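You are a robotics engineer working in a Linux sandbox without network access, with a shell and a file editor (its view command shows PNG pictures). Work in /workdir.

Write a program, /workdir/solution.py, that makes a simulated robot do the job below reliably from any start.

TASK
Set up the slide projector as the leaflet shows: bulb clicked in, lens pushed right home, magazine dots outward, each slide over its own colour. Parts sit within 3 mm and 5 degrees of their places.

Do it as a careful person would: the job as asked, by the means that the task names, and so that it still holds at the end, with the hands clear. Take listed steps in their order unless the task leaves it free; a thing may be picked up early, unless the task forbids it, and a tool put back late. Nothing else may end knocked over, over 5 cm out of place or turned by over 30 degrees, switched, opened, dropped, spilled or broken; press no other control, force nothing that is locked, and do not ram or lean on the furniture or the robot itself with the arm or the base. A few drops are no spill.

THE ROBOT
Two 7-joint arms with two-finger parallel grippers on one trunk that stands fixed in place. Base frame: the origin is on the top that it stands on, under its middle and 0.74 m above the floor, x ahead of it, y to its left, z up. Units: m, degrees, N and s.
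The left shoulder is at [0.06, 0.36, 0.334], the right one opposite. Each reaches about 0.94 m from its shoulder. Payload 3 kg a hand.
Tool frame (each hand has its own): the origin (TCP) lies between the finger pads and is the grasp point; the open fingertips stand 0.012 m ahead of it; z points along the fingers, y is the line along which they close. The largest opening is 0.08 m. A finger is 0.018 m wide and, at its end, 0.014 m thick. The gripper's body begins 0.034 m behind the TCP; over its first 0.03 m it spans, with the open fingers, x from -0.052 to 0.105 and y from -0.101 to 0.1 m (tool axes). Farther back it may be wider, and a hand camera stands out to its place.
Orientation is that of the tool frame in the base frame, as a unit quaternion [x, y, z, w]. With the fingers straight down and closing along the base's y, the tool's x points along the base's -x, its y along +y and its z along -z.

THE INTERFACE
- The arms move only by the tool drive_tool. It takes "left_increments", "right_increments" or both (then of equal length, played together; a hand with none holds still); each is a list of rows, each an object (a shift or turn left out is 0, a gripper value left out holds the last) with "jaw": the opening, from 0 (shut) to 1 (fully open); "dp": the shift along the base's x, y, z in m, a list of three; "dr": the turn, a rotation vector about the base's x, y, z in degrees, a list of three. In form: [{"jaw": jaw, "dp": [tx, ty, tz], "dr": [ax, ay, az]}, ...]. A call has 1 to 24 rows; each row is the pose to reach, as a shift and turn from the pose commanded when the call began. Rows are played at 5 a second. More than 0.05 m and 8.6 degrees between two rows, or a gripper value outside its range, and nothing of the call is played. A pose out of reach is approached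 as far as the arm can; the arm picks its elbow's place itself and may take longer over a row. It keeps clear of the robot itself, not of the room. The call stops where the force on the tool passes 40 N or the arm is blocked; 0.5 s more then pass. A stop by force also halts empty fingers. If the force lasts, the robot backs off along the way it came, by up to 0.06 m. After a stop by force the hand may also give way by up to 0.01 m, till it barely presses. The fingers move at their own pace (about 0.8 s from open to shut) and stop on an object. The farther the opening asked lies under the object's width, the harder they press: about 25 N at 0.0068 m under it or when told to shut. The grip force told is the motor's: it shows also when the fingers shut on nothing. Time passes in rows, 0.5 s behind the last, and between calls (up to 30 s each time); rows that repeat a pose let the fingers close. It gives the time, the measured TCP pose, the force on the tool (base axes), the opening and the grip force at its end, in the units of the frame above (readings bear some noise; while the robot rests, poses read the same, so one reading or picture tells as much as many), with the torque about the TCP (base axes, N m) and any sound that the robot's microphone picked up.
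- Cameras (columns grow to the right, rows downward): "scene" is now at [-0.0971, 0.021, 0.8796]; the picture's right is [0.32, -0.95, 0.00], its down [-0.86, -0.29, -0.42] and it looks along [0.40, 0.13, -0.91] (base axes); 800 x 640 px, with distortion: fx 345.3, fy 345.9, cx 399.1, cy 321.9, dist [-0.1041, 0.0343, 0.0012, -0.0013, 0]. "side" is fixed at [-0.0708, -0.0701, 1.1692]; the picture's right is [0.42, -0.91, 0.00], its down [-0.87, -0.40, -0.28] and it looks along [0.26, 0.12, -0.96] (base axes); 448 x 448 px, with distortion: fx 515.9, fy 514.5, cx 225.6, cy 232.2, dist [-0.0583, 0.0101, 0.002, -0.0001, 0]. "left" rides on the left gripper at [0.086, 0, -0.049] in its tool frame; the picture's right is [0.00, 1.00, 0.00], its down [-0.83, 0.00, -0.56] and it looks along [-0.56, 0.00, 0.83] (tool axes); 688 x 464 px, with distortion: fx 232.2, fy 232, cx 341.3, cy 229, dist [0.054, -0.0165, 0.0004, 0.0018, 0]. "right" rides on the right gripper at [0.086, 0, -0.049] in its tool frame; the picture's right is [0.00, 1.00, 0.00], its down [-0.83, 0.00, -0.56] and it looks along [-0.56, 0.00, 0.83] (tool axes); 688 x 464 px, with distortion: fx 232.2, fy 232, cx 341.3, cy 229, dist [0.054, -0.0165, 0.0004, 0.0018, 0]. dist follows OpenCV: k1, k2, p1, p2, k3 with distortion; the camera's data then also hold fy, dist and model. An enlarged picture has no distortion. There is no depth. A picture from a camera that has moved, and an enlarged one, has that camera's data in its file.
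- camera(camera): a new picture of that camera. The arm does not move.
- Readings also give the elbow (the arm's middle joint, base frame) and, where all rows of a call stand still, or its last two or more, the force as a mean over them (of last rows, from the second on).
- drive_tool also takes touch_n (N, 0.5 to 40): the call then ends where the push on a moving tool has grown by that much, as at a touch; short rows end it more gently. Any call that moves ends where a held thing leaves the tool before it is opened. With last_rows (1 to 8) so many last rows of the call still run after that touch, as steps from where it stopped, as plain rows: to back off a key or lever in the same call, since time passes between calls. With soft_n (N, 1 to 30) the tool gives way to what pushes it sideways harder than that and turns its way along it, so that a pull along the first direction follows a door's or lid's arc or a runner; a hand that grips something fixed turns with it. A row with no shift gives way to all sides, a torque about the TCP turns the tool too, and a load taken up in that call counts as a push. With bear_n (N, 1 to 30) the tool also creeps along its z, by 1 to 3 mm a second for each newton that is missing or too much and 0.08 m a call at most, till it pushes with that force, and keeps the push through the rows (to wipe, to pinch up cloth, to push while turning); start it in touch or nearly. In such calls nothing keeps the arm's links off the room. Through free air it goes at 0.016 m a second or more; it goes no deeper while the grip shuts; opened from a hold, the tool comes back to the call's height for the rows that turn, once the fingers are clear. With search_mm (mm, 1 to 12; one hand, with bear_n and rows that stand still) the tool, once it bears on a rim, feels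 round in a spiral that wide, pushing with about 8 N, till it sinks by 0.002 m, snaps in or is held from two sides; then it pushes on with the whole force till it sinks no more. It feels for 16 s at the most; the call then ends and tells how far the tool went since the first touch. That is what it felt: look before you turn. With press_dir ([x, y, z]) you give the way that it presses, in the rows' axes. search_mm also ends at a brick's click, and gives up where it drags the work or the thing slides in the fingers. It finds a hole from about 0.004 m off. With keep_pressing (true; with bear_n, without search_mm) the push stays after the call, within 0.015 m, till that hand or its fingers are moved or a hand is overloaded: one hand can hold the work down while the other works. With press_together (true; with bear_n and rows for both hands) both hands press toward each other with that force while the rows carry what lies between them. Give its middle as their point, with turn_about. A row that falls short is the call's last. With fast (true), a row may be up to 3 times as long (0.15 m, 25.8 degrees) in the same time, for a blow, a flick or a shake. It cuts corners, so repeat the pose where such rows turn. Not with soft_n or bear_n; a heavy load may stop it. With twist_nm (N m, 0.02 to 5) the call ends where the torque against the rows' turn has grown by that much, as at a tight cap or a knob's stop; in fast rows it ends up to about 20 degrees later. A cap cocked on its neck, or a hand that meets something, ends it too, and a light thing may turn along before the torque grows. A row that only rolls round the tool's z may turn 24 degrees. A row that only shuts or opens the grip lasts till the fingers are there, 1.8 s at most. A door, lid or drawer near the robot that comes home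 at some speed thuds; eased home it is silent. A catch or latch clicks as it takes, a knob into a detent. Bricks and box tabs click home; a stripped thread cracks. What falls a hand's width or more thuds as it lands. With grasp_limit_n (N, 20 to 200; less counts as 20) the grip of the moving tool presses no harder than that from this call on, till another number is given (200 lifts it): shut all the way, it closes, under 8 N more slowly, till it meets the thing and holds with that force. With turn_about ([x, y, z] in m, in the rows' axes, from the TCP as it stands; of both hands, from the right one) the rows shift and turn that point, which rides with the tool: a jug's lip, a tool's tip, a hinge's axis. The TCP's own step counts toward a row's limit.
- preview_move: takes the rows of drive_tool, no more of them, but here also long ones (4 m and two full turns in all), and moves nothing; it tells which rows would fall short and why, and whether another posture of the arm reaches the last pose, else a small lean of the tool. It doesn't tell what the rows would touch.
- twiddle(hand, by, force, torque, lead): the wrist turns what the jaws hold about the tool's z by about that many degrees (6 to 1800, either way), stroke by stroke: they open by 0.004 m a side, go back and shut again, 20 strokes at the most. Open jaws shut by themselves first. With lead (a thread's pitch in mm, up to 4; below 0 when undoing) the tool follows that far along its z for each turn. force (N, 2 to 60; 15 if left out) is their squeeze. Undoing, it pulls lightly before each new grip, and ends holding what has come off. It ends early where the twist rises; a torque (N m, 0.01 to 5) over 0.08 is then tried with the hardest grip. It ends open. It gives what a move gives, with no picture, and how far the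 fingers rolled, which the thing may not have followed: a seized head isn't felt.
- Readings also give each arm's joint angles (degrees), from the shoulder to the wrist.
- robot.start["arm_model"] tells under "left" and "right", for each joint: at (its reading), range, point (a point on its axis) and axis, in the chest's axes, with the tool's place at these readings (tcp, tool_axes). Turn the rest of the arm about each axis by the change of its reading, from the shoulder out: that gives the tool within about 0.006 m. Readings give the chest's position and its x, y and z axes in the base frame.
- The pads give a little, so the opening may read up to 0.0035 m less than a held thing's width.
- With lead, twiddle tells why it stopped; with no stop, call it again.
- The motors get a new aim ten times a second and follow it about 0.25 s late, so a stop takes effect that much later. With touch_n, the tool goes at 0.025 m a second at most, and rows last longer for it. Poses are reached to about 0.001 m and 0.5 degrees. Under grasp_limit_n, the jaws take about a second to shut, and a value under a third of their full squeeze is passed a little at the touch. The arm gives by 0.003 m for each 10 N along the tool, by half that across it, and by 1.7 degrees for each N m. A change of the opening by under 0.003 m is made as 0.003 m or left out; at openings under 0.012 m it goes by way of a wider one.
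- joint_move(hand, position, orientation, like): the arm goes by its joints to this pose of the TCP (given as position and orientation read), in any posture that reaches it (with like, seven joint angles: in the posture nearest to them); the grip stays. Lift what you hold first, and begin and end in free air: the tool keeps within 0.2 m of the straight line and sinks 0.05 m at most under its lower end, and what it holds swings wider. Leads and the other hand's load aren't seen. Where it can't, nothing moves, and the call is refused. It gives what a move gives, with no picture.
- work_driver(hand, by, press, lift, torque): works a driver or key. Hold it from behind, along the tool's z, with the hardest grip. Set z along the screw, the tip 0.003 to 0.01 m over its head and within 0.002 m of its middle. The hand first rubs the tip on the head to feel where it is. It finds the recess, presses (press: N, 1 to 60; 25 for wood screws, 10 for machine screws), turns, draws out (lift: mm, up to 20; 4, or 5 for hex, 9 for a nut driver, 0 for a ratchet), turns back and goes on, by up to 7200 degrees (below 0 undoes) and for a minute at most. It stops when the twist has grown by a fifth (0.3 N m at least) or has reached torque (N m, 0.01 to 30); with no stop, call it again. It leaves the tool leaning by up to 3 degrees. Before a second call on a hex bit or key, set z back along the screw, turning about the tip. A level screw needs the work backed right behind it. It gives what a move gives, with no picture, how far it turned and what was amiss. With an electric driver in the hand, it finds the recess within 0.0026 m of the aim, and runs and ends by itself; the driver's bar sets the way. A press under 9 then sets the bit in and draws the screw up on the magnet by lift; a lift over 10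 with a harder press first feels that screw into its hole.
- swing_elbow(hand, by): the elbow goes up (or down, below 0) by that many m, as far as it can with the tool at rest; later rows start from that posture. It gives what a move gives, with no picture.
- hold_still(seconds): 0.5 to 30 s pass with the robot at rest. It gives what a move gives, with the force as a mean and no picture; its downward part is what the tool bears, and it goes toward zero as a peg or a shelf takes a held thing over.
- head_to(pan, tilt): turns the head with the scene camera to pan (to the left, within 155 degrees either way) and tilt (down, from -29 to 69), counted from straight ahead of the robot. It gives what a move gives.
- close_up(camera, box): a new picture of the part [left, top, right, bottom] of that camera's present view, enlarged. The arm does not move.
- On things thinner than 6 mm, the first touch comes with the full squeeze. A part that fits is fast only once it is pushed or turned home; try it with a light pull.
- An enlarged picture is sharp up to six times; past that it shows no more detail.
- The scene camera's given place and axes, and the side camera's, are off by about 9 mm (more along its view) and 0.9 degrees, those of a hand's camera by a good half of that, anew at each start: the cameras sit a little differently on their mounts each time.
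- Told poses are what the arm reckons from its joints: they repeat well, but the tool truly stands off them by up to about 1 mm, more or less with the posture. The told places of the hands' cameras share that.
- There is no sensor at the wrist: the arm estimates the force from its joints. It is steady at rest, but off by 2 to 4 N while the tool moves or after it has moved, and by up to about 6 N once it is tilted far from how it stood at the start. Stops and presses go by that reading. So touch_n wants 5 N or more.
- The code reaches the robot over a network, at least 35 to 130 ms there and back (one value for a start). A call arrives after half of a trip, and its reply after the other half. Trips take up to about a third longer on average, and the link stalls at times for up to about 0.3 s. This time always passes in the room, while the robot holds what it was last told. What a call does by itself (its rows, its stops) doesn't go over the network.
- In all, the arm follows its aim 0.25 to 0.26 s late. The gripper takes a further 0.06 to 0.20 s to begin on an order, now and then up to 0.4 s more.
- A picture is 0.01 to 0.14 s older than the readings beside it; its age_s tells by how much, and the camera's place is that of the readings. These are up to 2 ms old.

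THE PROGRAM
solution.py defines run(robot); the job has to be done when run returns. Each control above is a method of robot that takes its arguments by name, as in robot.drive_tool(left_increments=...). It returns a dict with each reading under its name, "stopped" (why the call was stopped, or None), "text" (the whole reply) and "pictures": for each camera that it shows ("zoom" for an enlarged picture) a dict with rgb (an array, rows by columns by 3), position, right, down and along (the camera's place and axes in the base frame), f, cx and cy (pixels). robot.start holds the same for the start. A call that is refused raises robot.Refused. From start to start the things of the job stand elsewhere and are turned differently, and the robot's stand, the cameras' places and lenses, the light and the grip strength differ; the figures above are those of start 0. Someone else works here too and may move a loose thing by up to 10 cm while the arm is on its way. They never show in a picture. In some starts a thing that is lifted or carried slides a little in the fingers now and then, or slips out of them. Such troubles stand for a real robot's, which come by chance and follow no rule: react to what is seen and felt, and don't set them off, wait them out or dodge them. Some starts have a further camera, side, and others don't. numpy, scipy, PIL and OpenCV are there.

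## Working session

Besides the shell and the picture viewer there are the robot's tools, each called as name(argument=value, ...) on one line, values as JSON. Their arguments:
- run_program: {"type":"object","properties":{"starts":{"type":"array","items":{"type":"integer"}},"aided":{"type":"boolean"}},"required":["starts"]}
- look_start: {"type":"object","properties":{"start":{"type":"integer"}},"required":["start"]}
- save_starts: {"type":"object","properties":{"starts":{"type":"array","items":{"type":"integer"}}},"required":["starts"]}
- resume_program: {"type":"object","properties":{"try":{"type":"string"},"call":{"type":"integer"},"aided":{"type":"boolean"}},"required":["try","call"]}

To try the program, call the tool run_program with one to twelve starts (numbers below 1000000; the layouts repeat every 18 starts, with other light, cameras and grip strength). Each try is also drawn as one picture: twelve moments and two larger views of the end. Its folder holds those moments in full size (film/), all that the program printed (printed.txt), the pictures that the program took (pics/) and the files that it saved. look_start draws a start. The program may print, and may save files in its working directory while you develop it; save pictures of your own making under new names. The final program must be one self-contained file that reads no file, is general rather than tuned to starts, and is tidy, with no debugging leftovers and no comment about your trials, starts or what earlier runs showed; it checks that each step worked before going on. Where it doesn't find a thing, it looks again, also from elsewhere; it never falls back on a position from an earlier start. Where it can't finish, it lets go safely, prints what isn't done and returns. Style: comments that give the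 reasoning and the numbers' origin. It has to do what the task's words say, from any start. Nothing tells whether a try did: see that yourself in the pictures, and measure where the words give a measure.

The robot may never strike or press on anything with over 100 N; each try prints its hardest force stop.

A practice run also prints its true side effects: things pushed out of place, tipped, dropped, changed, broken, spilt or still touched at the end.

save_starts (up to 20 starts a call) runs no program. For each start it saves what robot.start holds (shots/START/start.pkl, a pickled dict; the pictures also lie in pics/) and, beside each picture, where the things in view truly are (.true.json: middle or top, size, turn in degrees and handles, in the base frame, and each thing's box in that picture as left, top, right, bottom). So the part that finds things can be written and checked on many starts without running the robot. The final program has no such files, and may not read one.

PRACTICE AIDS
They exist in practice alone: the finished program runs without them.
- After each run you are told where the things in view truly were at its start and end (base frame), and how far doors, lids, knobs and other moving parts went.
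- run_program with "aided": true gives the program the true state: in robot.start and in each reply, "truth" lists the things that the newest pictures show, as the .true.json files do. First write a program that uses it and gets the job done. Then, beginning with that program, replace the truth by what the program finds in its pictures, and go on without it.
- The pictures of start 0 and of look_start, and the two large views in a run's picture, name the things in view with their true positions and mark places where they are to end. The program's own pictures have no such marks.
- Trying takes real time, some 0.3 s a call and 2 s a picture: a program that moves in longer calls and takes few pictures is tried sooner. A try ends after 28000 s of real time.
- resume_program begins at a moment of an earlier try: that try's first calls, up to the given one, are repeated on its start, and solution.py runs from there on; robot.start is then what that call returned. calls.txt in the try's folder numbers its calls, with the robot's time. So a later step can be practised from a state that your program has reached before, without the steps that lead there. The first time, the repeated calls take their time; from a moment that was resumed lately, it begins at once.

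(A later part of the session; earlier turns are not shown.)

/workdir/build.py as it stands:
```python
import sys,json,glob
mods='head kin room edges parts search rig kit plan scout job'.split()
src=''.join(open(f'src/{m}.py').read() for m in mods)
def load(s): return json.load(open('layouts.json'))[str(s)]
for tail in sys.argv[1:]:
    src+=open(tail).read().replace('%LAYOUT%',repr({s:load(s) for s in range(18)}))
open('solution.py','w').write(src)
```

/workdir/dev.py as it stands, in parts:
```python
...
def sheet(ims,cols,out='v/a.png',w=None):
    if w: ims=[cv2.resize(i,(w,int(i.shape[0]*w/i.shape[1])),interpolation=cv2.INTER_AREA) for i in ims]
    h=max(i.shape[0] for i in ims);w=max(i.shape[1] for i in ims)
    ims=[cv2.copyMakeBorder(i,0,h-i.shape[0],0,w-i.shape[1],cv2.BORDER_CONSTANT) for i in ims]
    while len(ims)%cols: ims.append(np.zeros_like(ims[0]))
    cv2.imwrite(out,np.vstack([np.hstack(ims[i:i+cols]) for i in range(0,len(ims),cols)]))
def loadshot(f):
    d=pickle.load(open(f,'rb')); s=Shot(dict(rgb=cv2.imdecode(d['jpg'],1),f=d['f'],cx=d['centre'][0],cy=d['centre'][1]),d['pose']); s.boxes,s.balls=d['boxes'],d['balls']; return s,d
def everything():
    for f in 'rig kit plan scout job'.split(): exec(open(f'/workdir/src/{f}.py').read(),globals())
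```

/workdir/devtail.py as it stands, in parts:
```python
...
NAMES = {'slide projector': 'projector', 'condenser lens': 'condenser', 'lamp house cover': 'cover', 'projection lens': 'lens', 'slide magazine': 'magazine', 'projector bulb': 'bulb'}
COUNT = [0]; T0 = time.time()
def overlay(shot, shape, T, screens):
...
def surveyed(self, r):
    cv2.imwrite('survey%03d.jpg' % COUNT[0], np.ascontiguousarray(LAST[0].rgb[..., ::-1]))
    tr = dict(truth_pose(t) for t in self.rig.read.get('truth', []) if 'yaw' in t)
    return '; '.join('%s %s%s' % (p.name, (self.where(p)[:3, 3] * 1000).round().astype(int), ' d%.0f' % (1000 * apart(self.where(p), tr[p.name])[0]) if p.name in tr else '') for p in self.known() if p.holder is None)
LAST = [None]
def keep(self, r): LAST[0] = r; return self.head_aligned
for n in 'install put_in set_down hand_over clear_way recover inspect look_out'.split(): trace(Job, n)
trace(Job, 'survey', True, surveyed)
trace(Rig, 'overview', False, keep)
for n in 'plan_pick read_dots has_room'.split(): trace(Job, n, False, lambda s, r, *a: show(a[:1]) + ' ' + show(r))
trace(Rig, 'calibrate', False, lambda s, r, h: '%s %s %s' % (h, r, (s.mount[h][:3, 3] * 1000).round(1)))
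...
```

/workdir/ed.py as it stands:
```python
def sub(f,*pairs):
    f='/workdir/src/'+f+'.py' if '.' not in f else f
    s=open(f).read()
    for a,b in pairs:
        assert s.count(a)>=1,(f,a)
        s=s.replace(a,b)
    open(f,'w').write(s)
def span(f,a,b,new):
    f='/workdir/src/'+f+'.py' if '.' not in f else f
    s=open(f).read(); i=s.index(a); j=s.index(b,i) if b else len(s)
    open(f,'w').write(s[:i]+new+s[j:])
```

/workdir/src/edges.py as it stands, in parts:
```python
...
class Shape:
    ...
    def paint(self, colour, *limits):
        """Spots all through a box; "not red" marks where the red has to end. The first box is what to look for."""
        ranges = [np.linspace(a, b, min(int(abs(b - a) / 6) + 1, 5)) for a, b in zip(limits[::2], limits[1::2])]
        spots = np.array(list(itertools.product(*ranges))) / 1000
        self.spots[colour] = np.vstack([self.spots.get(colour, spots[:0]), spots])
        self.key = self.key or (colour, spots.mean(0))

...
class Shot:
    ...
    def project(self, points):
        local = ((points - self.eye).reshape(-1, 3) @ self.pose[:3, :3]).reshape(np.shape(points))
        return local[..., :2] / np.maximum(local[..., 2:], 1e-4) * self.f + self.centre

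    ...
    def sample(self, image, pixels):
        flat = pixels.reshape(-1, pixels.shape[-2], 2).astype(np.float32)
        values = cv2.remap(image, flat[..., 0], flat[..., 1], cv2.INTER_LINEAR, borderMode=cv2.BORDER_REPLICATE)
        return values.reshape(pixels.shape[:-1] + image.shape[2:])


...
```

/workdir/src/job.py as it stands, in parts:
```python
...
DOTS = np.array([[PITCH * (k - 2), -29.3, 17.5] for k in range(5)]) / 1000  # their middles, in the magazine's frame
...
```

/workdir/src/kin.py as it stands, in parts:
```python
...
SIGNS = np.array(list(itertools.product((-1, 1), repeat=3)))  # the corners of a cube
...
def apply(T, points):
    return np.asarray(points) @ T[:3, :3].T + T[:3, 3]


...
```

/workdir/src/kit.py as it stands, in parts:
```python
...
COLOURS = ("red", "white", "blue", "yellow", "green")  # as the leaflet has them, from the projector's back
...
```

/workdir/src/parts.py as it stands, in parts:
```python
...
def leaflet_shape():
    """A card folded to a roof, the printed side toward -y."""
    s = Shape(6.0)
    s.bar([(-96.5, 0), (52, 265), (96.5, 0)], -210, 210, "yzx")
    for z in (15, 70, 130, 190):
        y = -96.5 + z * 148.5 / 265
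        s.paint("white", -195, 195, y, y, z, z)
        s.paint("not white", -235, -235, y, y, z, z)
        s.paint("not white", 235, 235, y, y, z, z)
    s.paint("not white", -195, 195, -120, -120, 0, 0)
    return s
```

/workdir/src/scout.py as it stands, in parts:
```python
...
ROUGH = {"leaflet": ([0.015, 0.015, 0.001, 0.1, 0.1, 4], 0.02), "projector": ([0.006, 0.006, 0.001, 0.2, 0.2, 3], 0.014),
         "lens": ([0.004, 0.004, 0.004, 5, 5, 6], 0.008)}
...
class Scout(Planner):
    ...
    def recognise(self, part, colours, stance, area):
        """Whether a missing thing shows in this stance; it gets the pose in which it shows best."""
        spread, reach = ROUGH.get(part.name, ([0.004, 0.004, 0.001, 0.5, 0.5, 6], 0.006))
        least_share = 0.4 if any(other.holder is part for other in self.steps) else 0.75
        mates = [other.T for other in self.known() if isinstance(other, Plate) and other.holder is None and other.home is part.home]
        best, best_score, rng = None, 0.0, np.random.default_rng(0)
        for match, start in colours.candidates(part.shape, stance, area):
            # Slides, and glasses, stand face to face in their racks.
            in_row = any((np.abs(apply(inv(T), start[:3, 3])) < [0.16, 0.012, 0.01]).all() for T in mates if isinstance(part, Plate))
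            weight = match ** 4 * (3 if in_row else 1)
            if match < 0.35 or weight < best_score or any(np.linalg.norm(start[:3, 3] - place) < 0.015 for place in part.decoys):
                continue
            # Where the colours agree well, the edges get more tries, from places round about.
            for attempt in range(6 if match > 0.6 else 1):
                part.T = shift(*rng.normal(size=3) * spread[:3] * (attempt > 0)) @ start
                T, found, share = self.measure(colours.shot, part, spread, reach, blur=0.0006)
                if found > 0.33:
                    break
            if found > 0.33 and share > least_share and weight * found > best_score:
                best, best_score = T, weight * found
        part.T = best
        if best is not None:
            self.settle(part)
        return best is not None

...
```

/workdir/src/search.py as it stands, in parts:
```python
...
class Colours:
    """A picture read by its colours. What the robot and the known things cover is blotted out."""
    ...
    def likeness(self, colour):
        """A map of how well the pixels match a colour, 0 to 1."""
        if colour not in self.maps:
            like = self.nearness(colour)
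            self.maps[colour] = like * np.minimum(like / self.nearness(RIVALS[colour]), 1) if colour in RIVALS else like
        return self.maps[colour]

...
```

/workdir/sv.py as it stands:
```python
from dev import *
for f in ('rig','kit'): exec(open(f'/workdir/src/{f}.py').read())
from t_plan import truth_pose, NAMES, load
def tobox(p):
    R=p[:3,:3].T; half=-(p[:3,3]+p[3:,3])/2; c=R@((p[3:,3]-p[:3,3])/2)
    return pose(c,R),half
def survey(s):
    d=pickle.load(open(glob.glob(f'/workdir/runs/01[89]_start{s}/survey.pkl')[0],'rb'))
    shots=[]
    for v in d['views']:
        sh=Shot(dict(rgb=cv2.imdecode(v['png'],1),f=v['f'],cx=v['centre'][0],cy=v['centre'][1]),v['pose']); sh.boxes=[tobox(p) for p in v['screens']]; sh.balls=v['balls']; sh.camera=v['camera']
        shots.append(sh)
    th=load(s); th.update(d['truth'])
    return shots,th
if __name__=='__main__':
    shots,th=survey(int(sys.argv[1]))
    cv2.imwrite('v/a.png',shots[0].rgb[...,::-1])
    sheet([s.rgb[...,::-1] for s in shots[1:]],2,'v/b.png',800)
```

View /workdir/v/a.png

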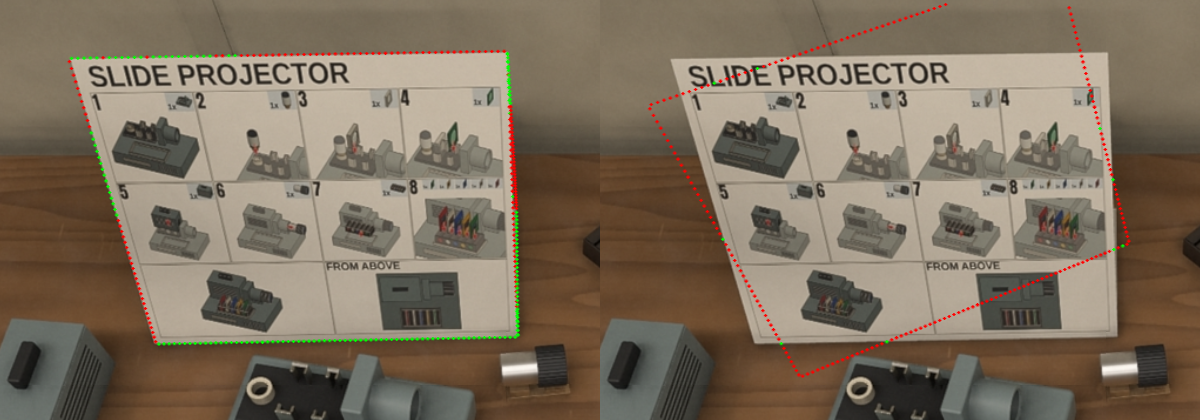

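```bash
cd /workdir; python3 - <<'EOF'
from ed import *
sub('parts',("""    s.paint("not white", -195, 195, -120, -120, 0, 0)
""","""    s.paint("not white", -195, 195, -120, -120, 0, 0)
    s.paint("not wood", -195, 195, -91, -91, 10, 10)
"""))
sub('scout',("range(6 if match > 0.6 else 1)","range(6 if match > 0.6 and part.name in ROUGH else 1)"),
("# Where the colours agree well, the edges get more tries, from places round about.","# Where the colours place a thing only roughly, its edges get more tries, from round about."))
EOF
(OMP_NUM_THREADS=1 python3 t25.py 36 37 38 39 40 41 42 43 44 > o1.txt 2>&1 & OMP_NUM_THREADS=1 python3 t25.py 45 46 47 48 49 50 51 52 53 > o2.txt 2>&1; wait); cat o1.txt o2.txt | cut -c1-12,42-; python3 build.py devtail.py
```

```text
36 True 0.3s8] ['lens d6 a9', 'condenser d2 a6', 'lamp block MISSING']
37 True 0.1s6] []
38 True 0.1s8] ['heat filter MISSING', 'condenser MISSING', 'bulb MISSING']
39 True 0.2s6] ['lens d7 a8']
40 True 0.1s2] ['lens d10 a1']
41 True 0.1s6] ['leaflet d12 a0', 'magazine d12 a0', 'lens d10 a1', 'blue slide d7 a1', 'bulb d7 a9']
42 True 0.1s6] ['lens d6 a3', 'green slide d9 a2']
43 True 0.1s6] ['lens d9 a1', 'bulb MISSING', 'lamp block MISSING']
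44 True 0.1s8] ['leaflet d8 a0', 'lens d9 a2', 'bulb MISSING']
45 True 0.1s6] ['lens d8 a4']
46 True 0.1s8] ['condenser MISSING', 'bulb d5 a11']
47 True 0.1s8] ['lens d8 a1', 'condenser MISSING', 'bulb MISSING', 'lamp block MISSING']
48 True 0.1s6] []
49 True 0.1s6] []
50 True 0.1s2] []
51 True 0.1s6] ['bulb MISSING']
52 True 0.1s8] ['lens d1 a6', 'bulb MISSING', 'lamp block MISSING']
53 True 0.1s6] ['lens d2 a5', 'condenser d4 a4']
```

run_program(starts=[0,1,2,3], aided=true)

```text
start 0: the program ran to its end; ended at 874 s after 656 calls; force stops 0; side effects: projector yellow is still touched; picture: runs/023_start0/film.png
truly, at the start (base frame, m): slide projector middle [0.215, 0.152, 0.059], turned -6.0 degrees; condenser lens middle [0.21, 0.4, 0.03], turned -82.0 degrees; heat filter middle [0.216, 0.356, 0.03], turned -82.0 degrees; lamp house cover middle [0.343, 0.424, 0.048], turned -12.0 degrees; projection lens middle [0.347, -0.053, 0.028], turned -145.0 degrees; slide magazine middle [0.382, -0.212, 0.014], turned 105.0 degrees; red slide middle [0.189, -0.155, 0.029], turned -62.0 degrees; white slide middle [0.138, -0.06, 0.029], turned -62.0 degrees; blue slide middle [0.206, -0.187, 0.029], turned -62.0 degrees; yellow slide middle [0.155, -0.092, 0.029], turned -62.0 degrees; green slide middle [0.172, -0.124, 0.029], turned -62.0 degrees; projector bulb middle [0.315, 0.535, 0.014], turned 85.0 degrees; glass rack middle [0.213, 0.378, 0.01], turned -82.0 degrees; lamp block middle [0.21, 0.495, 0.01], turned -90.0 degrees
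truly, at the end (base frame, m): slide projector middle [0.215, 0.152, 0.059], turned -6.0 degrees; condenser lens middle [0.166, 0.199, 0.084], turned 174.0 degrees; heat filter middle [0.201, 0.196, 0.084], turned -6.0 degrees; lamp house cover middle [0.165, 0.2, 0.098], turned -6.0 degrees; projection lens middle [0.294, 0.186, 0.083], turned -6.0 degrees; slide magazine middle [0.209, 0.099, 0.064], turned -6.0 degrees; red slide middle [0.189, -0.155, 0.029], turned -62.0 degrees; white slide middle [0.187, 0.101, 0.079], turned 174.0 degrees; blue slide middle [0.207, -0.187, 0.029], turned -62.0 degrees; yellow slide middle [0.38, -0.683, 0.306], turned -76.0 degrees; green slide middle [0.253, 0.094, 0.079], turned -6.0 degrees; projector bulb middle [0.127, 0.204, 0.088], turned -71.0 degrees; lamp block middle [0.21, 0.495, 0.01], turned -90.0 degrees
 found 0.57 share 0.78 moved [ 0.   0.  -0.1] [-0. -0. -0.] vs truth [-0.5 -0.4 -0.3]
      > drive_tool 821.8 stopped in row 6 (right hand): TOUCH
   push_home -> False off [-0.3 -0.4 29. ] force [2.0, 0.0, -0.2]
    f140_yellow_slide check_hold found 0.82 share 0.69 moved [ 1.  0. -0.] [ 0.1  0.6 -0.1] vs truth [-0.9 -3.5  1.6]
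    f141_magazine check_home found 0.56 share 0.79 moved [ 0.1 -0.1  0.2] [-0. -0. -0.] vs truth [-0.3 -0.5 -0.1]
      > drive_tool 826.4 stopped in row 6 (right hand): TOUCH
   push_home -> False off [-0.3 -0.3 28.6] force [0.2, 0.6, -1.4]
Setback: the yellow slide doesn't go in.
  recover  t 829 real 664
  survey  t 830 real 665
   overview -> True
   survey -> leaflet [596  55   0]; projector [215 154   0] d2; red slide [ 189 -156   29] d1; blue slide [ 207 -187   29] d0; lamp block [210 395   0] d100
== install yellow slide t 836 real 674
    f142_yellow_slide check_hold found 0.81 share 0.69 moved [-0.9  0.   0.2] [-0.1 -0.6  0.1] vs truth [-1.5  0.   0.7]
  put_in yellow slide visit 18.5 [  10.   10.   58.  139.  -15.   38. -184.] t 836 real 677
    f143_yellow_slide check_hold found 0.81 share 0.69 moved [-0.4 -0.1  0. ] [ 0.2 -0.2 -0.1] vs truth [-0.8  2.9  0.8]
    f144_magazine check_home found 0.80 share 0.80 moved [-0.   0.5  0.3] [ 0.  0. -0.] vs truth [-0.4  0.   0.2]
    f145_yellow_slide check_hold found 0.83 share 0.68 moved [ 0.3 -0.1 -0.1] [ 0.2  0.4 -0. ] vs truth [-0.4  3.9  0.7]
    f146_magazine check_home found 0.60 share 0.70 moved [ 0.2  0.1 -0.3] [-0.  0.  0.] vs truth [-0.1  0.1 -0.2]
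      > drive_tool 855.2 stopped in row 7 (right hand): TOUCH
   push_home -> False off [-0.2 -0.3 28.7] force [0.4, 0.3, 0.2]
    f147_yellow_slide check_hold found 0.82 share 0.69 moved [ 0.3 -0.1 -0.1] [ 0.2  0.3 -0.1] vs truth [0.4 4.1 1.6]
    f148_magazine check_home found 0.56 share 0.75 moved [-0.2 -0.5  0.1] [ 0.  0. -0.] vs truth [-0.3  0.6 -0. ]
      > drive_tool 859.9 stopped in row 7 (right hand): TOUCH
   push_home -> False off [ 0.2 -0.1 29.2] force [1.8, -1.5, -0.4]
    f149_yellow_slide check_hold found 0.86 share 0.68 moved [ 0.3 -0.1 -0.1] [ 0.2  0.4 -0.1] vs truth [0.5 4.3 1.1]
    f150_magazine check_home found 0.55 share 0.75 moved [-0.2  0.1  0.3] [0. 0. 0.] vs truth [-0.5  0.7  0.2]
      > drive_tool 864.6 stopped in row 7 (right hand): TOUCH
   push_home -> False off [ 0.4 -0.7 28.7] force [-0.6, -2.4, -0.6]
Setback: the yellow slide doesn't go in.
Not done: red slide, blue slide, yellow slide.

start 1: the program ran to its end; ended at 594 s after 439 calls; force stops 0; side effects: none; picture: runs/023_start1/film.png
truly, at the start (base frame, m): slide projector middle [0.288, 0.007, 0.059], turned -74.0 degrees; condenser lens middle [0.256, 0.244, 0.03], turned -93.0 degrees; heat filter middle [0.254, 0.2, 0.03], turned -93.0 degrees; lamp house cover middle [0.367, 0.328, 0.048], turned -89.0 degrees; projection lens middle [0.357, -0.192, 0.023], turned 94.0 degrees; slide magazine middle [0.385, -0.448, 0.014], turned 116.0 degrees; red slide middle [0.262, -0.343, 0.029], turned -71.0 degrees; white slide middle [0.226, -0.242, 0.029], turned -71.0 degrees; blue slide middle [0.274, -0.377, 0.029], turned -71.0 degrees; yellow slide middle [0.238, -0.276, 0.029], turned -71.0 degrees; green slide middle [0.25, -0.31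, 0.029], turned -71.0 degrees; projector bulb middle [0.176, 0.28, 0.014], turned 34.0 degrees; leaflet middle [0.588, -0.028, 0.133], turned -88.0 degrees; lens cradle middle [0.425, -0.225, 0.008], turned -90.0 degrees; slide rack middle [0.25, -0.31, 0.009], turned -71.0 degrees; glass rack middle [0.255, 0.222, 0.01], turned -93.0 degrees
truly, at the end (base frame, m): slide projector middle [0.288, 0.007, 0.059], turned -74.0 degrees; condenser lens middle [0.314, 0.07, 0.084], turned -74.0 degrees; heat filter middle [0.324, 0.035, 0.084], turned -74.0 degrees; lamp house cover middle [0.313, 0.071, 0.098], turned -74.0 degrees; projection lens middle [0.349, -0.054, 0.083], turned -75.0 degrees; slide magazine middle [0.236, -0.007, 0.064], turned -74.0 degrees; red slide middle [0.224, 0.036, 0.079], turned -74.0 degrees; white slide middle [0.229, 0.014, 0.079], turned -74.0 degrees; blue slide middle [0.235, -0.007, 0.079], turned -74.0 degrees; yellow slide middle [0.242, -0.029, 0.079], turned -74.0 degrees; green slide middle [0.247, -0.049, 0.079], turned -74.0 degrees; projector bulb middle [0.303, 0.108, 0.088], turned 42.0 degrees
49. -81.]
    f083_green_slide refine found 0.93 share 1.00 moved [-0.4  0.4  0. ] [ 0.1  0.  -0.1] vs truth [-0.  -0.2 -0.3]
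   has_room -> left True
   grasp -> width 2.2
    f084_green_slide check_hold found 0.93 share 0.72 moved [-0.8 -0.1 -0.3] [-0.  -0.3 -0.3] vs truth [-0.3 -0.2 -0.5]
  put_in green slide visit 4.2 [ 40.  -1.  25. 147.   1.  34. -99.] t 533 real 400
    f085_green_slide check_hold found 0.91 share 0.72 moved [-0.7 -0.1 -0.4] [-0.1 -0.2 -0.3] vs truth [-0.4  0.1 -0.5]
    f086_magazine check_home found 0.87 share 0.71 moved [ 0.1  0.  -0.1] [-0. -0.  0.] vs truth [-0.1 -0.4 -0.3]
    f087_green_slide check_hold found 0.89 share 0.63 moved [ 0.  -0.1  0.1] [-0.1  0.3 -0.2] vs truth [ 1.1  0.9 -0.7]
    f088_magazine check_home found 0.68 share 0.63 moved [-0.1  0.2 -0.3] [-0. -0.  0.] vs truth [-0.2 -0.2 -0.6]
      > drive_tool 546.7 stopped in row 9 (left hand): TOUCH
   push_home -> True off [ 0.8 -0.4 -0.2] force [0.1, -0.5, 0.4]
    f089_green_slide check_seat found 0.93 share 0.90 moved [-0.2  0.1  0. ] [ 0.2 -0.1  0.1] vs truth [ 1.  -0.3 -0.5]
   plan_pick -> red slide 10.7 left grip w3 c2.0 visit 1.3 [ 68.  47.  10.  79.  -9.  54. -80.]
== install red slide t 551 real 416
   plan_pick -> red slide 10.7 left grip w3 c2.0 visit 1.3 [ 68.  47.  10.  79.  -9.  54. -80.]
      > REFUSED joint_move joint_move was refused: it found no way there; nothing moved
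    f090_red_slide refine found 0.97 share 1.00 moved [ 0.2  0.8 -0. ] [0.1 0.  0.2] vs truth [0.1 0.3 0.1]
   has_room -> left True
   grasp -> width 2.2
    f091_red_slide check_hold found 0.95 share 0.84 moved [-1.1 -0.1 -0. ] [-0.3 -1.  -0.3] vs truth [-1.3 -0.  -1.5]
  put_in red slide visit 6.6 [  58.  -15.    9.  163.    3.   32. -100.] t 570 real 426
    f092_red_slide check_hold found 0.91 share 0.77 moved [ 0.5  0.  -0.1] [ 0.1  0.9 -0.2] vs truth [-0.1  0.  -0. ]
    f093_magazine check_home found 0.80 share 0.67 moved [ 0.7 -0.1  0.8] [-0.  -0.   0.1] vs truth [ 0.5 -0.4  0.2]
    f094_red_slide check_hold found 0.93 share 0.85 moved [ 0.6 -0.  -0.4] [ 0.1  0.7 -0.1] vs truth [ 0.2  0.  -0.5]
    f095_magazine check_home found 0.62 share 0.57 moved [-0.1  0.5 -0.1] [-0. -0.  0.] vs truth [0.4 0.1 0.1]
      > drive_tool 585.2 stopped in row 9 (left hand): TOUCH
   push_home -> True off [ 0.7  0.1 -0.5] force [0.5, -0.6, 0.3]
    f096_red_slide check_seat found 0.93 share 0.98 moved [ 0.1 -0.  -0.1] [ 0.4 -0.2 -0.5] vs truth [-0.7 -0.6 -0.1]
The projector is set up.

start 2: the program crashed; ended at 94 s after 67 calls; force stops 0; side effects: none; picture: runs/023_start2/film.png
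truly, at the start (base frame, m): slide projector middle [0.271, 0.219, 0.059], turned -100.0 degrees; condenser lens middle [0.188, 0.45, 0.03], turned -85.0 degrees; heat filter middle [0.193, 0.406, 0.03], turned -85.0 degrees; lamp house cover middle [0.405, 0.547, 0.048], turned 1.0 degrees; projection lens middle [0.458, 0.084, 0.023], turned 111.0 degrees; slide magazine middle [0.506, -0.188, 0.014], turned 43.0 degrees; red slide middle [0.167, -0.084, 0.029], turned -103.0 degrees; white slide middle [0.192, 0.021, 0.029], turned -103.0 degrees; blue slide middle [0.159, -0.119, 0.029], turned -103.0 degrees; yellow slide middle [0.184, -0.014, 0.029], turned -103.0 degrees; green slide middle [0.175, -0.049, 0.029], turned -103.0 degrees; leaflet middle [0.648, 0.183, 0.133], turned -90.0 degrees; lamp block middle [0.26, 0.545, 0.01], turned -90.0 degrees; lens cradle middle [0.425, -0.025, 0.008], turned -90.0 degrees; glass rack middle [0.191, 0.428, 0.01], turned -85.0 degrees
truly, at the end (base frame, m): slide projector middle [0.271, 0.219, 0.059], turned -100.0 degrees; condenser lens middle [0.188, 0.45, 0.03], turned -85.0 degrees; heat filter middle [0.193, 0.406, 0.03], turned -85.0 degrees; lamp house cover middle [0.405, 0.547, 0.048], turned 1.0 degrees; projection lens middle [0.458, 0.084, 0.023], turned 111.0 degrees; slide magazine middle [0.506, -0.188, 0.014], turned 43.0 degrees; red slide middle [0.167, -0.084, 0.029], turned -103.0 degrees; white slide middle [0.192, 0.021, 0.029], turned -103.0 degrees; blue slide middle [0.159, -0.119, 0.029], turned -103.0 degrees; yellow slide middle [0.184, -0.014, 0.029], turned -103.0 degrees; green slide middle [0.175, -0.049, 0.029], turned -103.0 degrees; leaflet middle [0.648, 0.183,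 0.133], turned -90.0 degrees
9.7  -0.5]
  look_out leaflet t 60 real 57
  look_out leaflet t 64 real 59
  look_out leaflet t 66 real 62
    f007_leaflet recognise found 0.14 share 0.31 moved [-4.2 -2.3 -0. ] [ 0.  -0.   1.4] vs truth [-32.8 -59.2  -0.5]
    f008_leaflet recognise found 0.26 share 0.07 moved [-6.1 -5.9 -0. ] [ 0.  -0.   0.4] vs truth [103.7   8.6  -0.5]
    f009_leaflet recognise found 0.12 share 0.28 moved [-8.6 -8.7  0. ] [ 0.  -0.  -1.5] vs truth [ 120.  -232.7   -0.5]
    f010_lens recognise found 0.69 share 1.00 moved [ 2.   4.  -0.3] [-0.7 -0.3 -0.4] vs truth [-0.1  1.6 -0.3]
  look_out leaflet t 70 real 64
  look_out leaflet t 79 real 71
  look_out leaflet t 90 real 76
    f011_leaflet recognise found 0.75 share 0.52 moved [-2.3  0.1  0. ] [0.  0.  0.7] vs truth [-1.   1.2 -0.5]
    f012_leaflet recognise found 0.16 share 0.44 moved [-5.4 -7.4  0. ] [ 0.  -0.  -9.3] vs truth [ 111.4 -121.8   -0.5]
    f013_leaflet recognise found 0.13 share 0.41 moved [ -5.  -16.7   0. ] [ 0.  -0.   1.2] vs truth [ 131.4 -116.9   -1.2]
    f014_leaflet recognise found 0.11 share 0.44 moved [ 7.1 -0.   0. ] [-0.  0. -4.] vs truth [ 104.9 -123.8   -0.5]
    f015_leaflet recognise found 0.12 share 0.40 moved [  2.9 -16.6   0. ] [ 0.  -0.  -1.5] vs truth [  84.9 -134.3   -1.7]
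    f016_leaflet recognise found 0.13 share 0.45 moved [ 3.6  4.4 -0. ] [-0.   0.  -8.4] vs truth [ 109.5 -118.1   -0.8]
    f017_leaflet recognise found 0.14 share 0.46 moved [-2.7  8.5 -0. ] [-0.   0.   0.7] vs truth [120.3 -90.3  -0.7]
    f018_leaflet recognise found 0.15 share 0.40 moved [-2.3  3.6 -0. ] [ 0.  -0.  -3.5] vs truth [96.8 92.3 -0.5]
    f019_leaflet recognise found 0.10 share 0.53 moved [10.8 -1.3  0. ] [-0.  -0.   0.2] vs truth [-34.7 123.4  -0.5]
    f020_leaflet recognise found 0.10 share 0.46 moved [ 3.5  5.  -0. ] [-0.   0.  -0.7] vs truth [ -92.8 -130.5   -0.5]
Traceback (most recent call last):
  File "solution.py", line 2039, in run
    Job(Rig(robot)).run()
    ~~~~~~~~~~~~~~~~~~~^^
  File "solution.py", line 2022, in run
    self.survey()
    ~~~~~~~~~~~^^
  File "solution.py", line 2103, in g
    r = f(self, *a, **k)
  File "solution.py", line 1718, in survey
    raise Setback(f"the {missing[0].name} isn't to be seen")
<run_path>.Setback: the leaflet isn't to be seen

start 3: the program ran to its end; ended at 532 s after 385 calls; force stops 0; side effects: none; picture: runs/023_start3/film.png
truly, at the start (base frame, m): slide projector middle [0.331, 0.11, 0.059], turned -107.0 degrees; condenser lens middle [0.188, 0.349, 0.03], turned -57.0 degrees; heat filter middle [0.211, 0.312, 0.03], turned -57.0 degrees; lamp house cover middle [0.44, 0.365, 0.048], turned 116.0 degrees; projection lens middle [0.363, -0.119, 0.028], turned 176.0 degrees; slide magazine middle [0.466, -0.329, 0.014], turned 71.0 degrees; red slide middle [0.209, -0.178, 0.029], turned -120.0 degrees; white slide middle [0.263, -0.084, 0.029], turned -120.0 degrees; blue slide middle [0.191, -0.209, 0.029], turned -120.0 degrees; yellow slide middle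 [0.245, -0.115, 0.029], turned -120.0 degrees; green slide middle [0.227, -0.147, 0.029], turned -120.0 degrees; projector bulb middle [0.336, 0.467, 0.014], turned -13.0 degrees; leaflet middle [0.641, 0.078, 0.133], turned -94.0 degrees; glass rack middle [0.2, 0.33, 0.01], turned -57.0 degrees; lamp block middle [0.271, 0.46, 0.01], turned -121.0 degrees
truly, at the end (base frame, m): slide projector middle [0.331, 0.11, 0.059], turned -107.0 degrees; condenser lens middle [0.387, 0.15, 0.084], turned -107.0 degrees; heat filter middle [0.377, 0.115, 0.084], turned -107.0 degrees; lamp house cover middle [0.388, 0.15, 0.098], turned 73.0 degrees; projection lens middle [0.349, 0.026, 0.083], turned -107.0 degrees; slide magazine middle [0.279, 0.126, 0.064], turned 73.0 degrees; red slide middle [0.209, -0.178, 0.029], turned -120.0 degrees; white slide middle [0.263, -0.084, 0.029], turned -120.0 degrees; blue slide middle [0.191, -0.209, 0.029], turned -120.0 degrees; yellow slide middle [0.245, -0.115, 0.029], turned -120.0 degrees; green slide middle [0.227, -0.147, 0.029], turned -120.0 degrees; projector bulb middle [0.399, 0.187, 0.088], turned 82.0 degrees; lamp block middle [0.271, 0.46, 0.01], turned -121.0 degrees
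ine inf None None None
  clear_way magazine t 449 real 346
Setback: no hand has room to take the magazine.
  recover  t 449 real 346
  survey  t 449 real 346
   overview -> True
   survey -> leaflet [645  76   0]; projector [332 110   0] d1; red slide [ 208 -178   29] d1; blue slide [ 192 -211   29] d2; yellow slide [ 244 -115   29] d1; green slide [ 226 -146   29] d1; white slide [263 -85  29] d1; lamp block [272 461   0] d2
== install magazine t 453 real 354
    f063_magazine refine found 0.75 share 0.91 moved [ 1.3  0.4 -0.5] [1.3 2.3 0.1] vs truth [ 1.6 -0.1 -0.6]
   read_dots -> magazine None
    f064_magazine refine found 0.79 share 0.87 moved [-1.2  0.3 -0.6] [-0.5 -1.9 -0.7] vs truth [ 0.4  0.2 -1.1]
   read_dots -> magazine None
   plan_pick -> magazine inf None None None
  clear_way magazine t 475 real 363
Setback: no hand has room to take the magazine.
  recover  t 475 real 363
  survey  t 475 real 363
   overview -> True
   survey -> leaflet [645  76   0]; projector [332 110   0] d1; red slide [ 208 -178   29] d1; blue slide [ 192 -211   29] d2; yellow slide [ 244 -115   29] d1; green slide [ 226 -146   29] d1; white slide [263 -85  29] d1; lamp block [272 461   0] d2
== install magazine t 482 real 373
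    f065_magazine refine found 0.79 share 0.90 moved [-0.3 -0.6  1.1] [-0.2  1.2  0.2] vs truth [ 0.1 -0.4 -0.1]
   read_dots -> magazine None
    f066_magazine refine found 0.81 share 0.86 moved [0.2 0.1 0. ] [-0.  -0.1  0.3] vs truth [ 0.4 -0.3 -0. ]
   read_dots -> magazine None
   plan_pick -> magazine inf None None None
  clear_way magazine t 503 real 384
Setback: no hand has room to take the magazine.
  recover  t 503 real 384
  survey  t 503 real 384
   overview -> True
   survey -> leaflet [645  76   0]; projector [332 110   0] d1; red slide [ 208 -178   29] d1; blue slide [ 192 -211   29] d2; yellow slide [ 244 -115   29] d1; green slide [ 226 -146   29] d1; white slide [263 -85  29] d1; lamp block [272 461   0] d2
== install magazine t 508 real 395
    f067_magazine refine found 0.78 share 0.90 moved [-0.  -0.2  0.2] [ 0.  -0.  -0.4] vs truth [ 0.3 -0.5  0.2]
   read_dots -> magazine None
    f068_magazine refine found 0.82 share 0.87 moved [ 0.1  0.1 -0.3] [-0.   0.   0.4] vs truth [ 0.4 -0.4 -0.1]
   read_dots -> magazine None
   plan_pick -> magazine inf None None None
  clear_way magazine t 529 real 405
Setback: no hand has room to take the magazine.
Not done: magazine, red slide, white slide, blue slide, yellow slide, green slide.
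```

```bash
cd /workdir; python3 - <<'EOF'
from ed import *
sub('devtail.py',("COUNT = [0];","""import builtins
LOG = open('log.txt', 'w')
def print(*a):
    builtins.print(*a, file=LOG, flush=True)
    if str(a[0]).startswith(('Setback', 'Not done', 'The proj')): builtins.print(*a)
COUNT = [0];"""),("def keep(self, r): LAST[0] = r; return self.head_aligned","""def keep(self, r):
    s = r; name = 'o%03d' % COUNT[0]
    pickle.dump(dict(jpg=cv2.imencode('.jpg', s.rgb, [1, 96])[1], f=s.f, centre=s.centre, pose=s.pose, boxes=s.boxes, balls=s.balls, truth=self.read.get('truth')), open(name + '.pkl', 'wb'))
    cv2.imwrite(name + '.jpg', np.ascontiguousarray(s.rgb[..., ::-1]))
    return self.head_aligned"""),("    cv2.imwrite('survey%03d.jpg' % COUNT[0], np.ascontiguousarray(LAST[0].rgb[..., ::-1]))\n",""))
EOF
grep -n -A14 "== install magazine" runs/023_start3/printed.txt | head -24 | cut -c1-160; echo; grep -n "== install\|Setback" runs/023_start0/printed.txt | cut -c1-100; awk '/== install yellow/{n++} n==1' runs/023_start0/printed.txt | head -42 | cut -c1-160; head -20 runs/023_start2/printed.txt | cut -c1-160
```

```text
97:== install magazine t 280 real 228
98-    f045_magazine refine found 0.75 share 1.00 moved [-0.2 -0.1  0.1] [-0.1 -0.   0.1] vs truth [-0.6 -1.   0.1]
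99-   read_dots -> magazine None
100-    f046_magazine refine found 0.86 share 1.00 moved [ 0.7 -0.4 -0.2] [-0.   0.   0.2] vs truth [ 0.2 -1.4 -0.1]
101-   read_dots -> magazine None
102-   plan_pick -> magazine 6.14 right grip w58 c0.1 visit 1.8 [  -4.    3.    4.  158.   31.   18. -101.]
103-    f047_magazine refine found 0.78 share 1.00 moved [-0.4  0.   0.3] [-0.2 -0.  -0.1] vs truth [-0.2 -1.4  0.3]
104-   has_room -> right True
105-   grasp -> width 57.8
106-    f048_magazine check_hold found 0.81 share 0.97 moved [-1.1 -0.1  0.2] [ 0.1 -0.2  0.3] vs truth [-0.2 -0.4  0.4]
107-  put_in magazine visit 4.0 [ 61.   9.   4. 144. -20.  17.   9.] t 316 real 248
108-      > unlike [-12.  -0.  12.  -0.   0.   0.  -0.]
109-    f049_magazine check_hold found 0.80 share 0.97 moved [-0.1 -0.   0. ] [-0. -0.  0.] vs truth [ 2.2 -0.5 -0.1]
110-    f050_projector check_home found 0.71 share 0.42 moved [ 1.7 -1.1 -0.3] [-0.  -0.  -0.3] vs truth [ 1.2 -0.4  0.3]
111-    f051_magazine check_hold found 0.79 share 0.97 moved [-0. -0. -0.] [-0.  0.  0.] vs truth [ 1.9 -1.1  0.1]
--
123:== install magazine t 347 real 275
124-    f055_magazine refine found 0.78 share 0.90 moved [0.  0.3 0.1] [ 0.1 -0.   0.2] vs truth [ 0.1 -0.5  0.2]
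125-   read_dots -> magazine None
126-    f056_magazine refine found 0.81 share 0.87 moved [ 0.3 -0.  -0.2] [ 0.1 -0.1  0.3] vs truth [ 0.4 -0.5 -0. ]
127-   read_dots -> magazine None
128-   plan_pick -> magazine inf None None None
129-  clear_way magazine t 368 real 286
130-Setback: no hand has room to take the magazine.

8:== install bulb t 21 real 27
39:== install condenser t 96 real 87
67:== install heat filter t 174 real 145
81:== install cover t 223 real 179
95:== install lens t 263 real 209
111:== install magazine t 312 real 242
133:== install white slide t 382 real 287
154:== install green slide t 443 real 335
173:== install yellow slide t 493 real 368
194:Setback: the yellow slide doesn't go in.
199:== install yellow slide t 546 real 413
226:Setback: the yellow slide doesn't go in.
231:== install yellow slide t 639 real 489
248:Setback: the yellow slide doesn't go in.
253:== install yellow slide t 676 real 525
270:Setback: the yellow slide doesn't go in.
275:== install yellow slide t 717 real 563
292:Setback: the yellow slide doesn't go in.
297:== install yellow slide t 756 real 599
314:Setback: the yellow slide doesn't go in.
319:== install yellow slide t 798 real 639
336:Setback: the yellow slide doesn't go in.
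341:== install yellow slide t 836 real 674
358:Setback: the yellow slide doesn't go in.
== install yellow slide t 493 real 368
   plan_pick -> yellow slide 9.51 right grip w3 c2.0 visit 3.8 [ 56. -10.  10. 165.  15.  35.  23.]
    f072_yellow_slide refine found 0.72 share 1.00 moved [-0.2  0.2  0. ] [-0.   0.  -0.3] vs truth [-0.6 -0.1  0. ]
   has_room -> right True
   grasp -> width 2.4
    f073_yellow_slide check_hold found 0.93 share 0.85 moved [-1.3  0.1 -0.6] [ 0.4 -1.   0.3] vs truth [1.6 0.8 0.2]
  put_in yellow slide visit 3.9 [ 39.  15.  32. 126. -13.  55.  -5.] t 517 real 380
    f074_yellow_slide check_hold found 0.90 share 0.87 moved [2.2 0.  0.1] [-0.3  1.8  0.1] vs truth [-1.6 -1.4  0.7]
    f075_magazine check_home found 0.76 share 0.72 moved [-1.   0.3 -0.2] [-0.  -0.  -0.2] vs truth [-1.1 -0.5  0.2]
    f076_yellow_slide check_hold found 0.90 share 0.89 moved [ 1.7  0.  -0.7] [ 0.   1.8 -0. ] vs truth [-1.  -3.   2.7]
    f077_magazine check_home found 0.64 share 0.73 moved [ 0.   0.2 -0. ] [-0.  -0.  -0.1] vs truth [-1.  -0.3  0.2]
      > drive_tool 528.5 stopped in row 6 (right hand): TOUCH
   push_home -> False off [ 0.3 -0.6 28.9] force [-0.8, -1.0, 2.1]
    f078_yellow_slide check_hold found 0.92 share 0.90 moved [ 1.1  0.  -0.6] [-0.1  1.2 -0. ] vs truth [-1.4 -4.4  4.1]
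    f079_magazine check_home found 0.65 share 0.74 moved [ 0.2  0.2 -0. ] [-0.  0.  0.] vs truth [-0.9 -0.1  0.1]
      > drive_tool 532.9 stopped in row 6 (right hand): TOUCH
   push_home -> False off [ 0.3 -0.8 28.5] force [-0.6, -0.1, 0.3]
    f080_yellow_slide check_hold found 0.91 share 0.90 moved [ 0.7  0.  -0.3] [0.2 1.  0. ] vs truth [-1.3 -6.2  4.4]
    f081_magazine check_home found 0.61 share 0.74 moved [ 0.1  0.4 -0.1] [-0.  -0.   0.2] vs truth [-0.7  0.3  0.1]
      > drive_tool 537.0 stopped in row 5 (right hand): TOUCH
   push_home -> False off [-0.1  0.5 28.8] force [0.6, 1.0, 1.7]
Setback: the yellow slide doesn't go in.
  recover  t 540 real 402
  survey  t 541 real 403
   overview -> True
   survey -> leaflet [596  55   0]; projector [215 154   0] d2; red slide [ 189 -156   29] d1; blue slide [ 207 -187   29] d0; lamp block [210 495   0] d1
   calibrate -> left True [ 83.8   0.1 -49.9]
   calibrate -> right True [ 83.1   1.5 -45.6]
  survey  t 11 real 8
   overview -> True
  look_out leaflet t 12 real 26
    f001_bulb recognise found 0.57 share 0.97 moved [ 1.9  1.4 -0.1] [-0.   0.  -5.2] vs truth [-1.3  0.4 -0.1]
    f002_lamp_block recognise found 0.65 share 1.00 moved [-1.5 -3.1  0.1] [-0.  -0.1  3.8] vs truth [-1.1  0.9 -0.4]
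  look_out leaflet t 24 real 31
  look_out leaflet t 32 real 36
  look_out leaflet t 40 real 41
  look_out leaflet t 45 real 45
  look_out leaflet t 49 real 48
    f003_heat_filter recognise found 0.63 share 1.00 moved [ 1.5 -0.2 -0.1] [ 0.6  0.1 -0.5] vs truth [-10.3   1.4  -0.1]
  look_out leaflet t 52 real 50
  look_out leaflet t 56 real 53
    f004_leaflet recognise found 0.04 share 0.39 moved [-4.9  0.9 -0. ] [-0.  -0.  -2.9] vs truth [-63.2  35.9  -0.5]
    f005_leaflet recognise found 0.18 share 0.15 moved [ 8.2 -5.2  0. ] [ 0.   0.  -0.9] vs truth [ 94.9 101.   -0.5]
    f006_leaflet recognise found 0.05 share 0.42 moved [ 1.6 12.3  0. ] [-0.  -0.  -0.2] vs truth [-10.9 249.7  -0.5]
  look_out leaflet t 60 real 57
  look_out leaflet t 64 real 59
```

```bash
cd /workdir; python3 - <<'EOF'
from dev import *
import dev; everything(); from dev import *
d0='runs/023_start0/'
ims=[]
for n in ('f073','f080'):
    s,d=loadshot(d0+n+'_yellow_slide.pkl'); ims+=[s.rgb[...,::-1].copy(),cv2.imread(d0+n+'_yellow_slide.jpg')]
sheet(ims,2)
for n in ('f045','f046'):
    s,d=loadshot('runs/023_start3/%s_magazine.pkl'%n)
    c=Colours(s); dots=s.project(apply(d['T'],DOTS[:,None]+0.003*SIGNS*[1,0,1]))
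    print(n,s.sample(c.channels,dots).mean(1),sep='\n')
    print(np.array([s.sample(c.likeness(k),dots).mean(1) for k in COLOURS]))
sheet([cv2.imread('runs/023_start3/%s_magazine.jpg'%n) for n in ('f045','f046')],2,'v/b.png')
EOF
ls runs/023_start2/pics | head -24 | tr '\n' ' '
```

```text
f045
[[ 3.769  0.441 -0.03 ]
 [ 3.795  0.448 -0.029]
 [ 3.839  0.449 -0.011]
 [ 3.91   0.407 -0.019]
 [ 3.936  0.422 -0.019]]
[[0.026 0.026 0.025 0.025 0.026]
 [0.002 0.002 0.002 0.003 0.003]
 [0.032 0.033 0.033 0.041 0.039]
 [0.014 0.014 0.016 0.016 0.016]
 [0.022 0.022 0.026 0.028 0.028]]
f046
[[ 3.629  1.499 -0.433]
 [ 4.349  0.59   0.06 ]
 [ 3.706 -0.428 -0.079]
 [ 3.892  1.777  0.44 ]
 [ 3.624  0.364  0.582]]
[[0.384 0.028 0.004 0.004 0.002]
 [0.    0.007 0.002 0.    0.   ]
 [0.003 0.025 0.26  0.001 0.003]
 [0.003 0.051 0.003 0.213 0.018]
 [0.001 0.033 0.006 0.011 0.312]]
000_left.json 000_left.png 000_right.json 000_right.png 000_scene.json 000_scene.png 000_side.json 000_side.png 007_zoom.json 007_zoom.png 008_zoom.json 008_zoom.png 009_zoom.json 009_zoom.png 010_zoom.json 010_zoom.png 014_zoom.json 014_zoom.png 015_zoom.json 015_zoom.png 016_zoom.json 016_zoom.png 017_zoom.json 017_zoom.png 
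```

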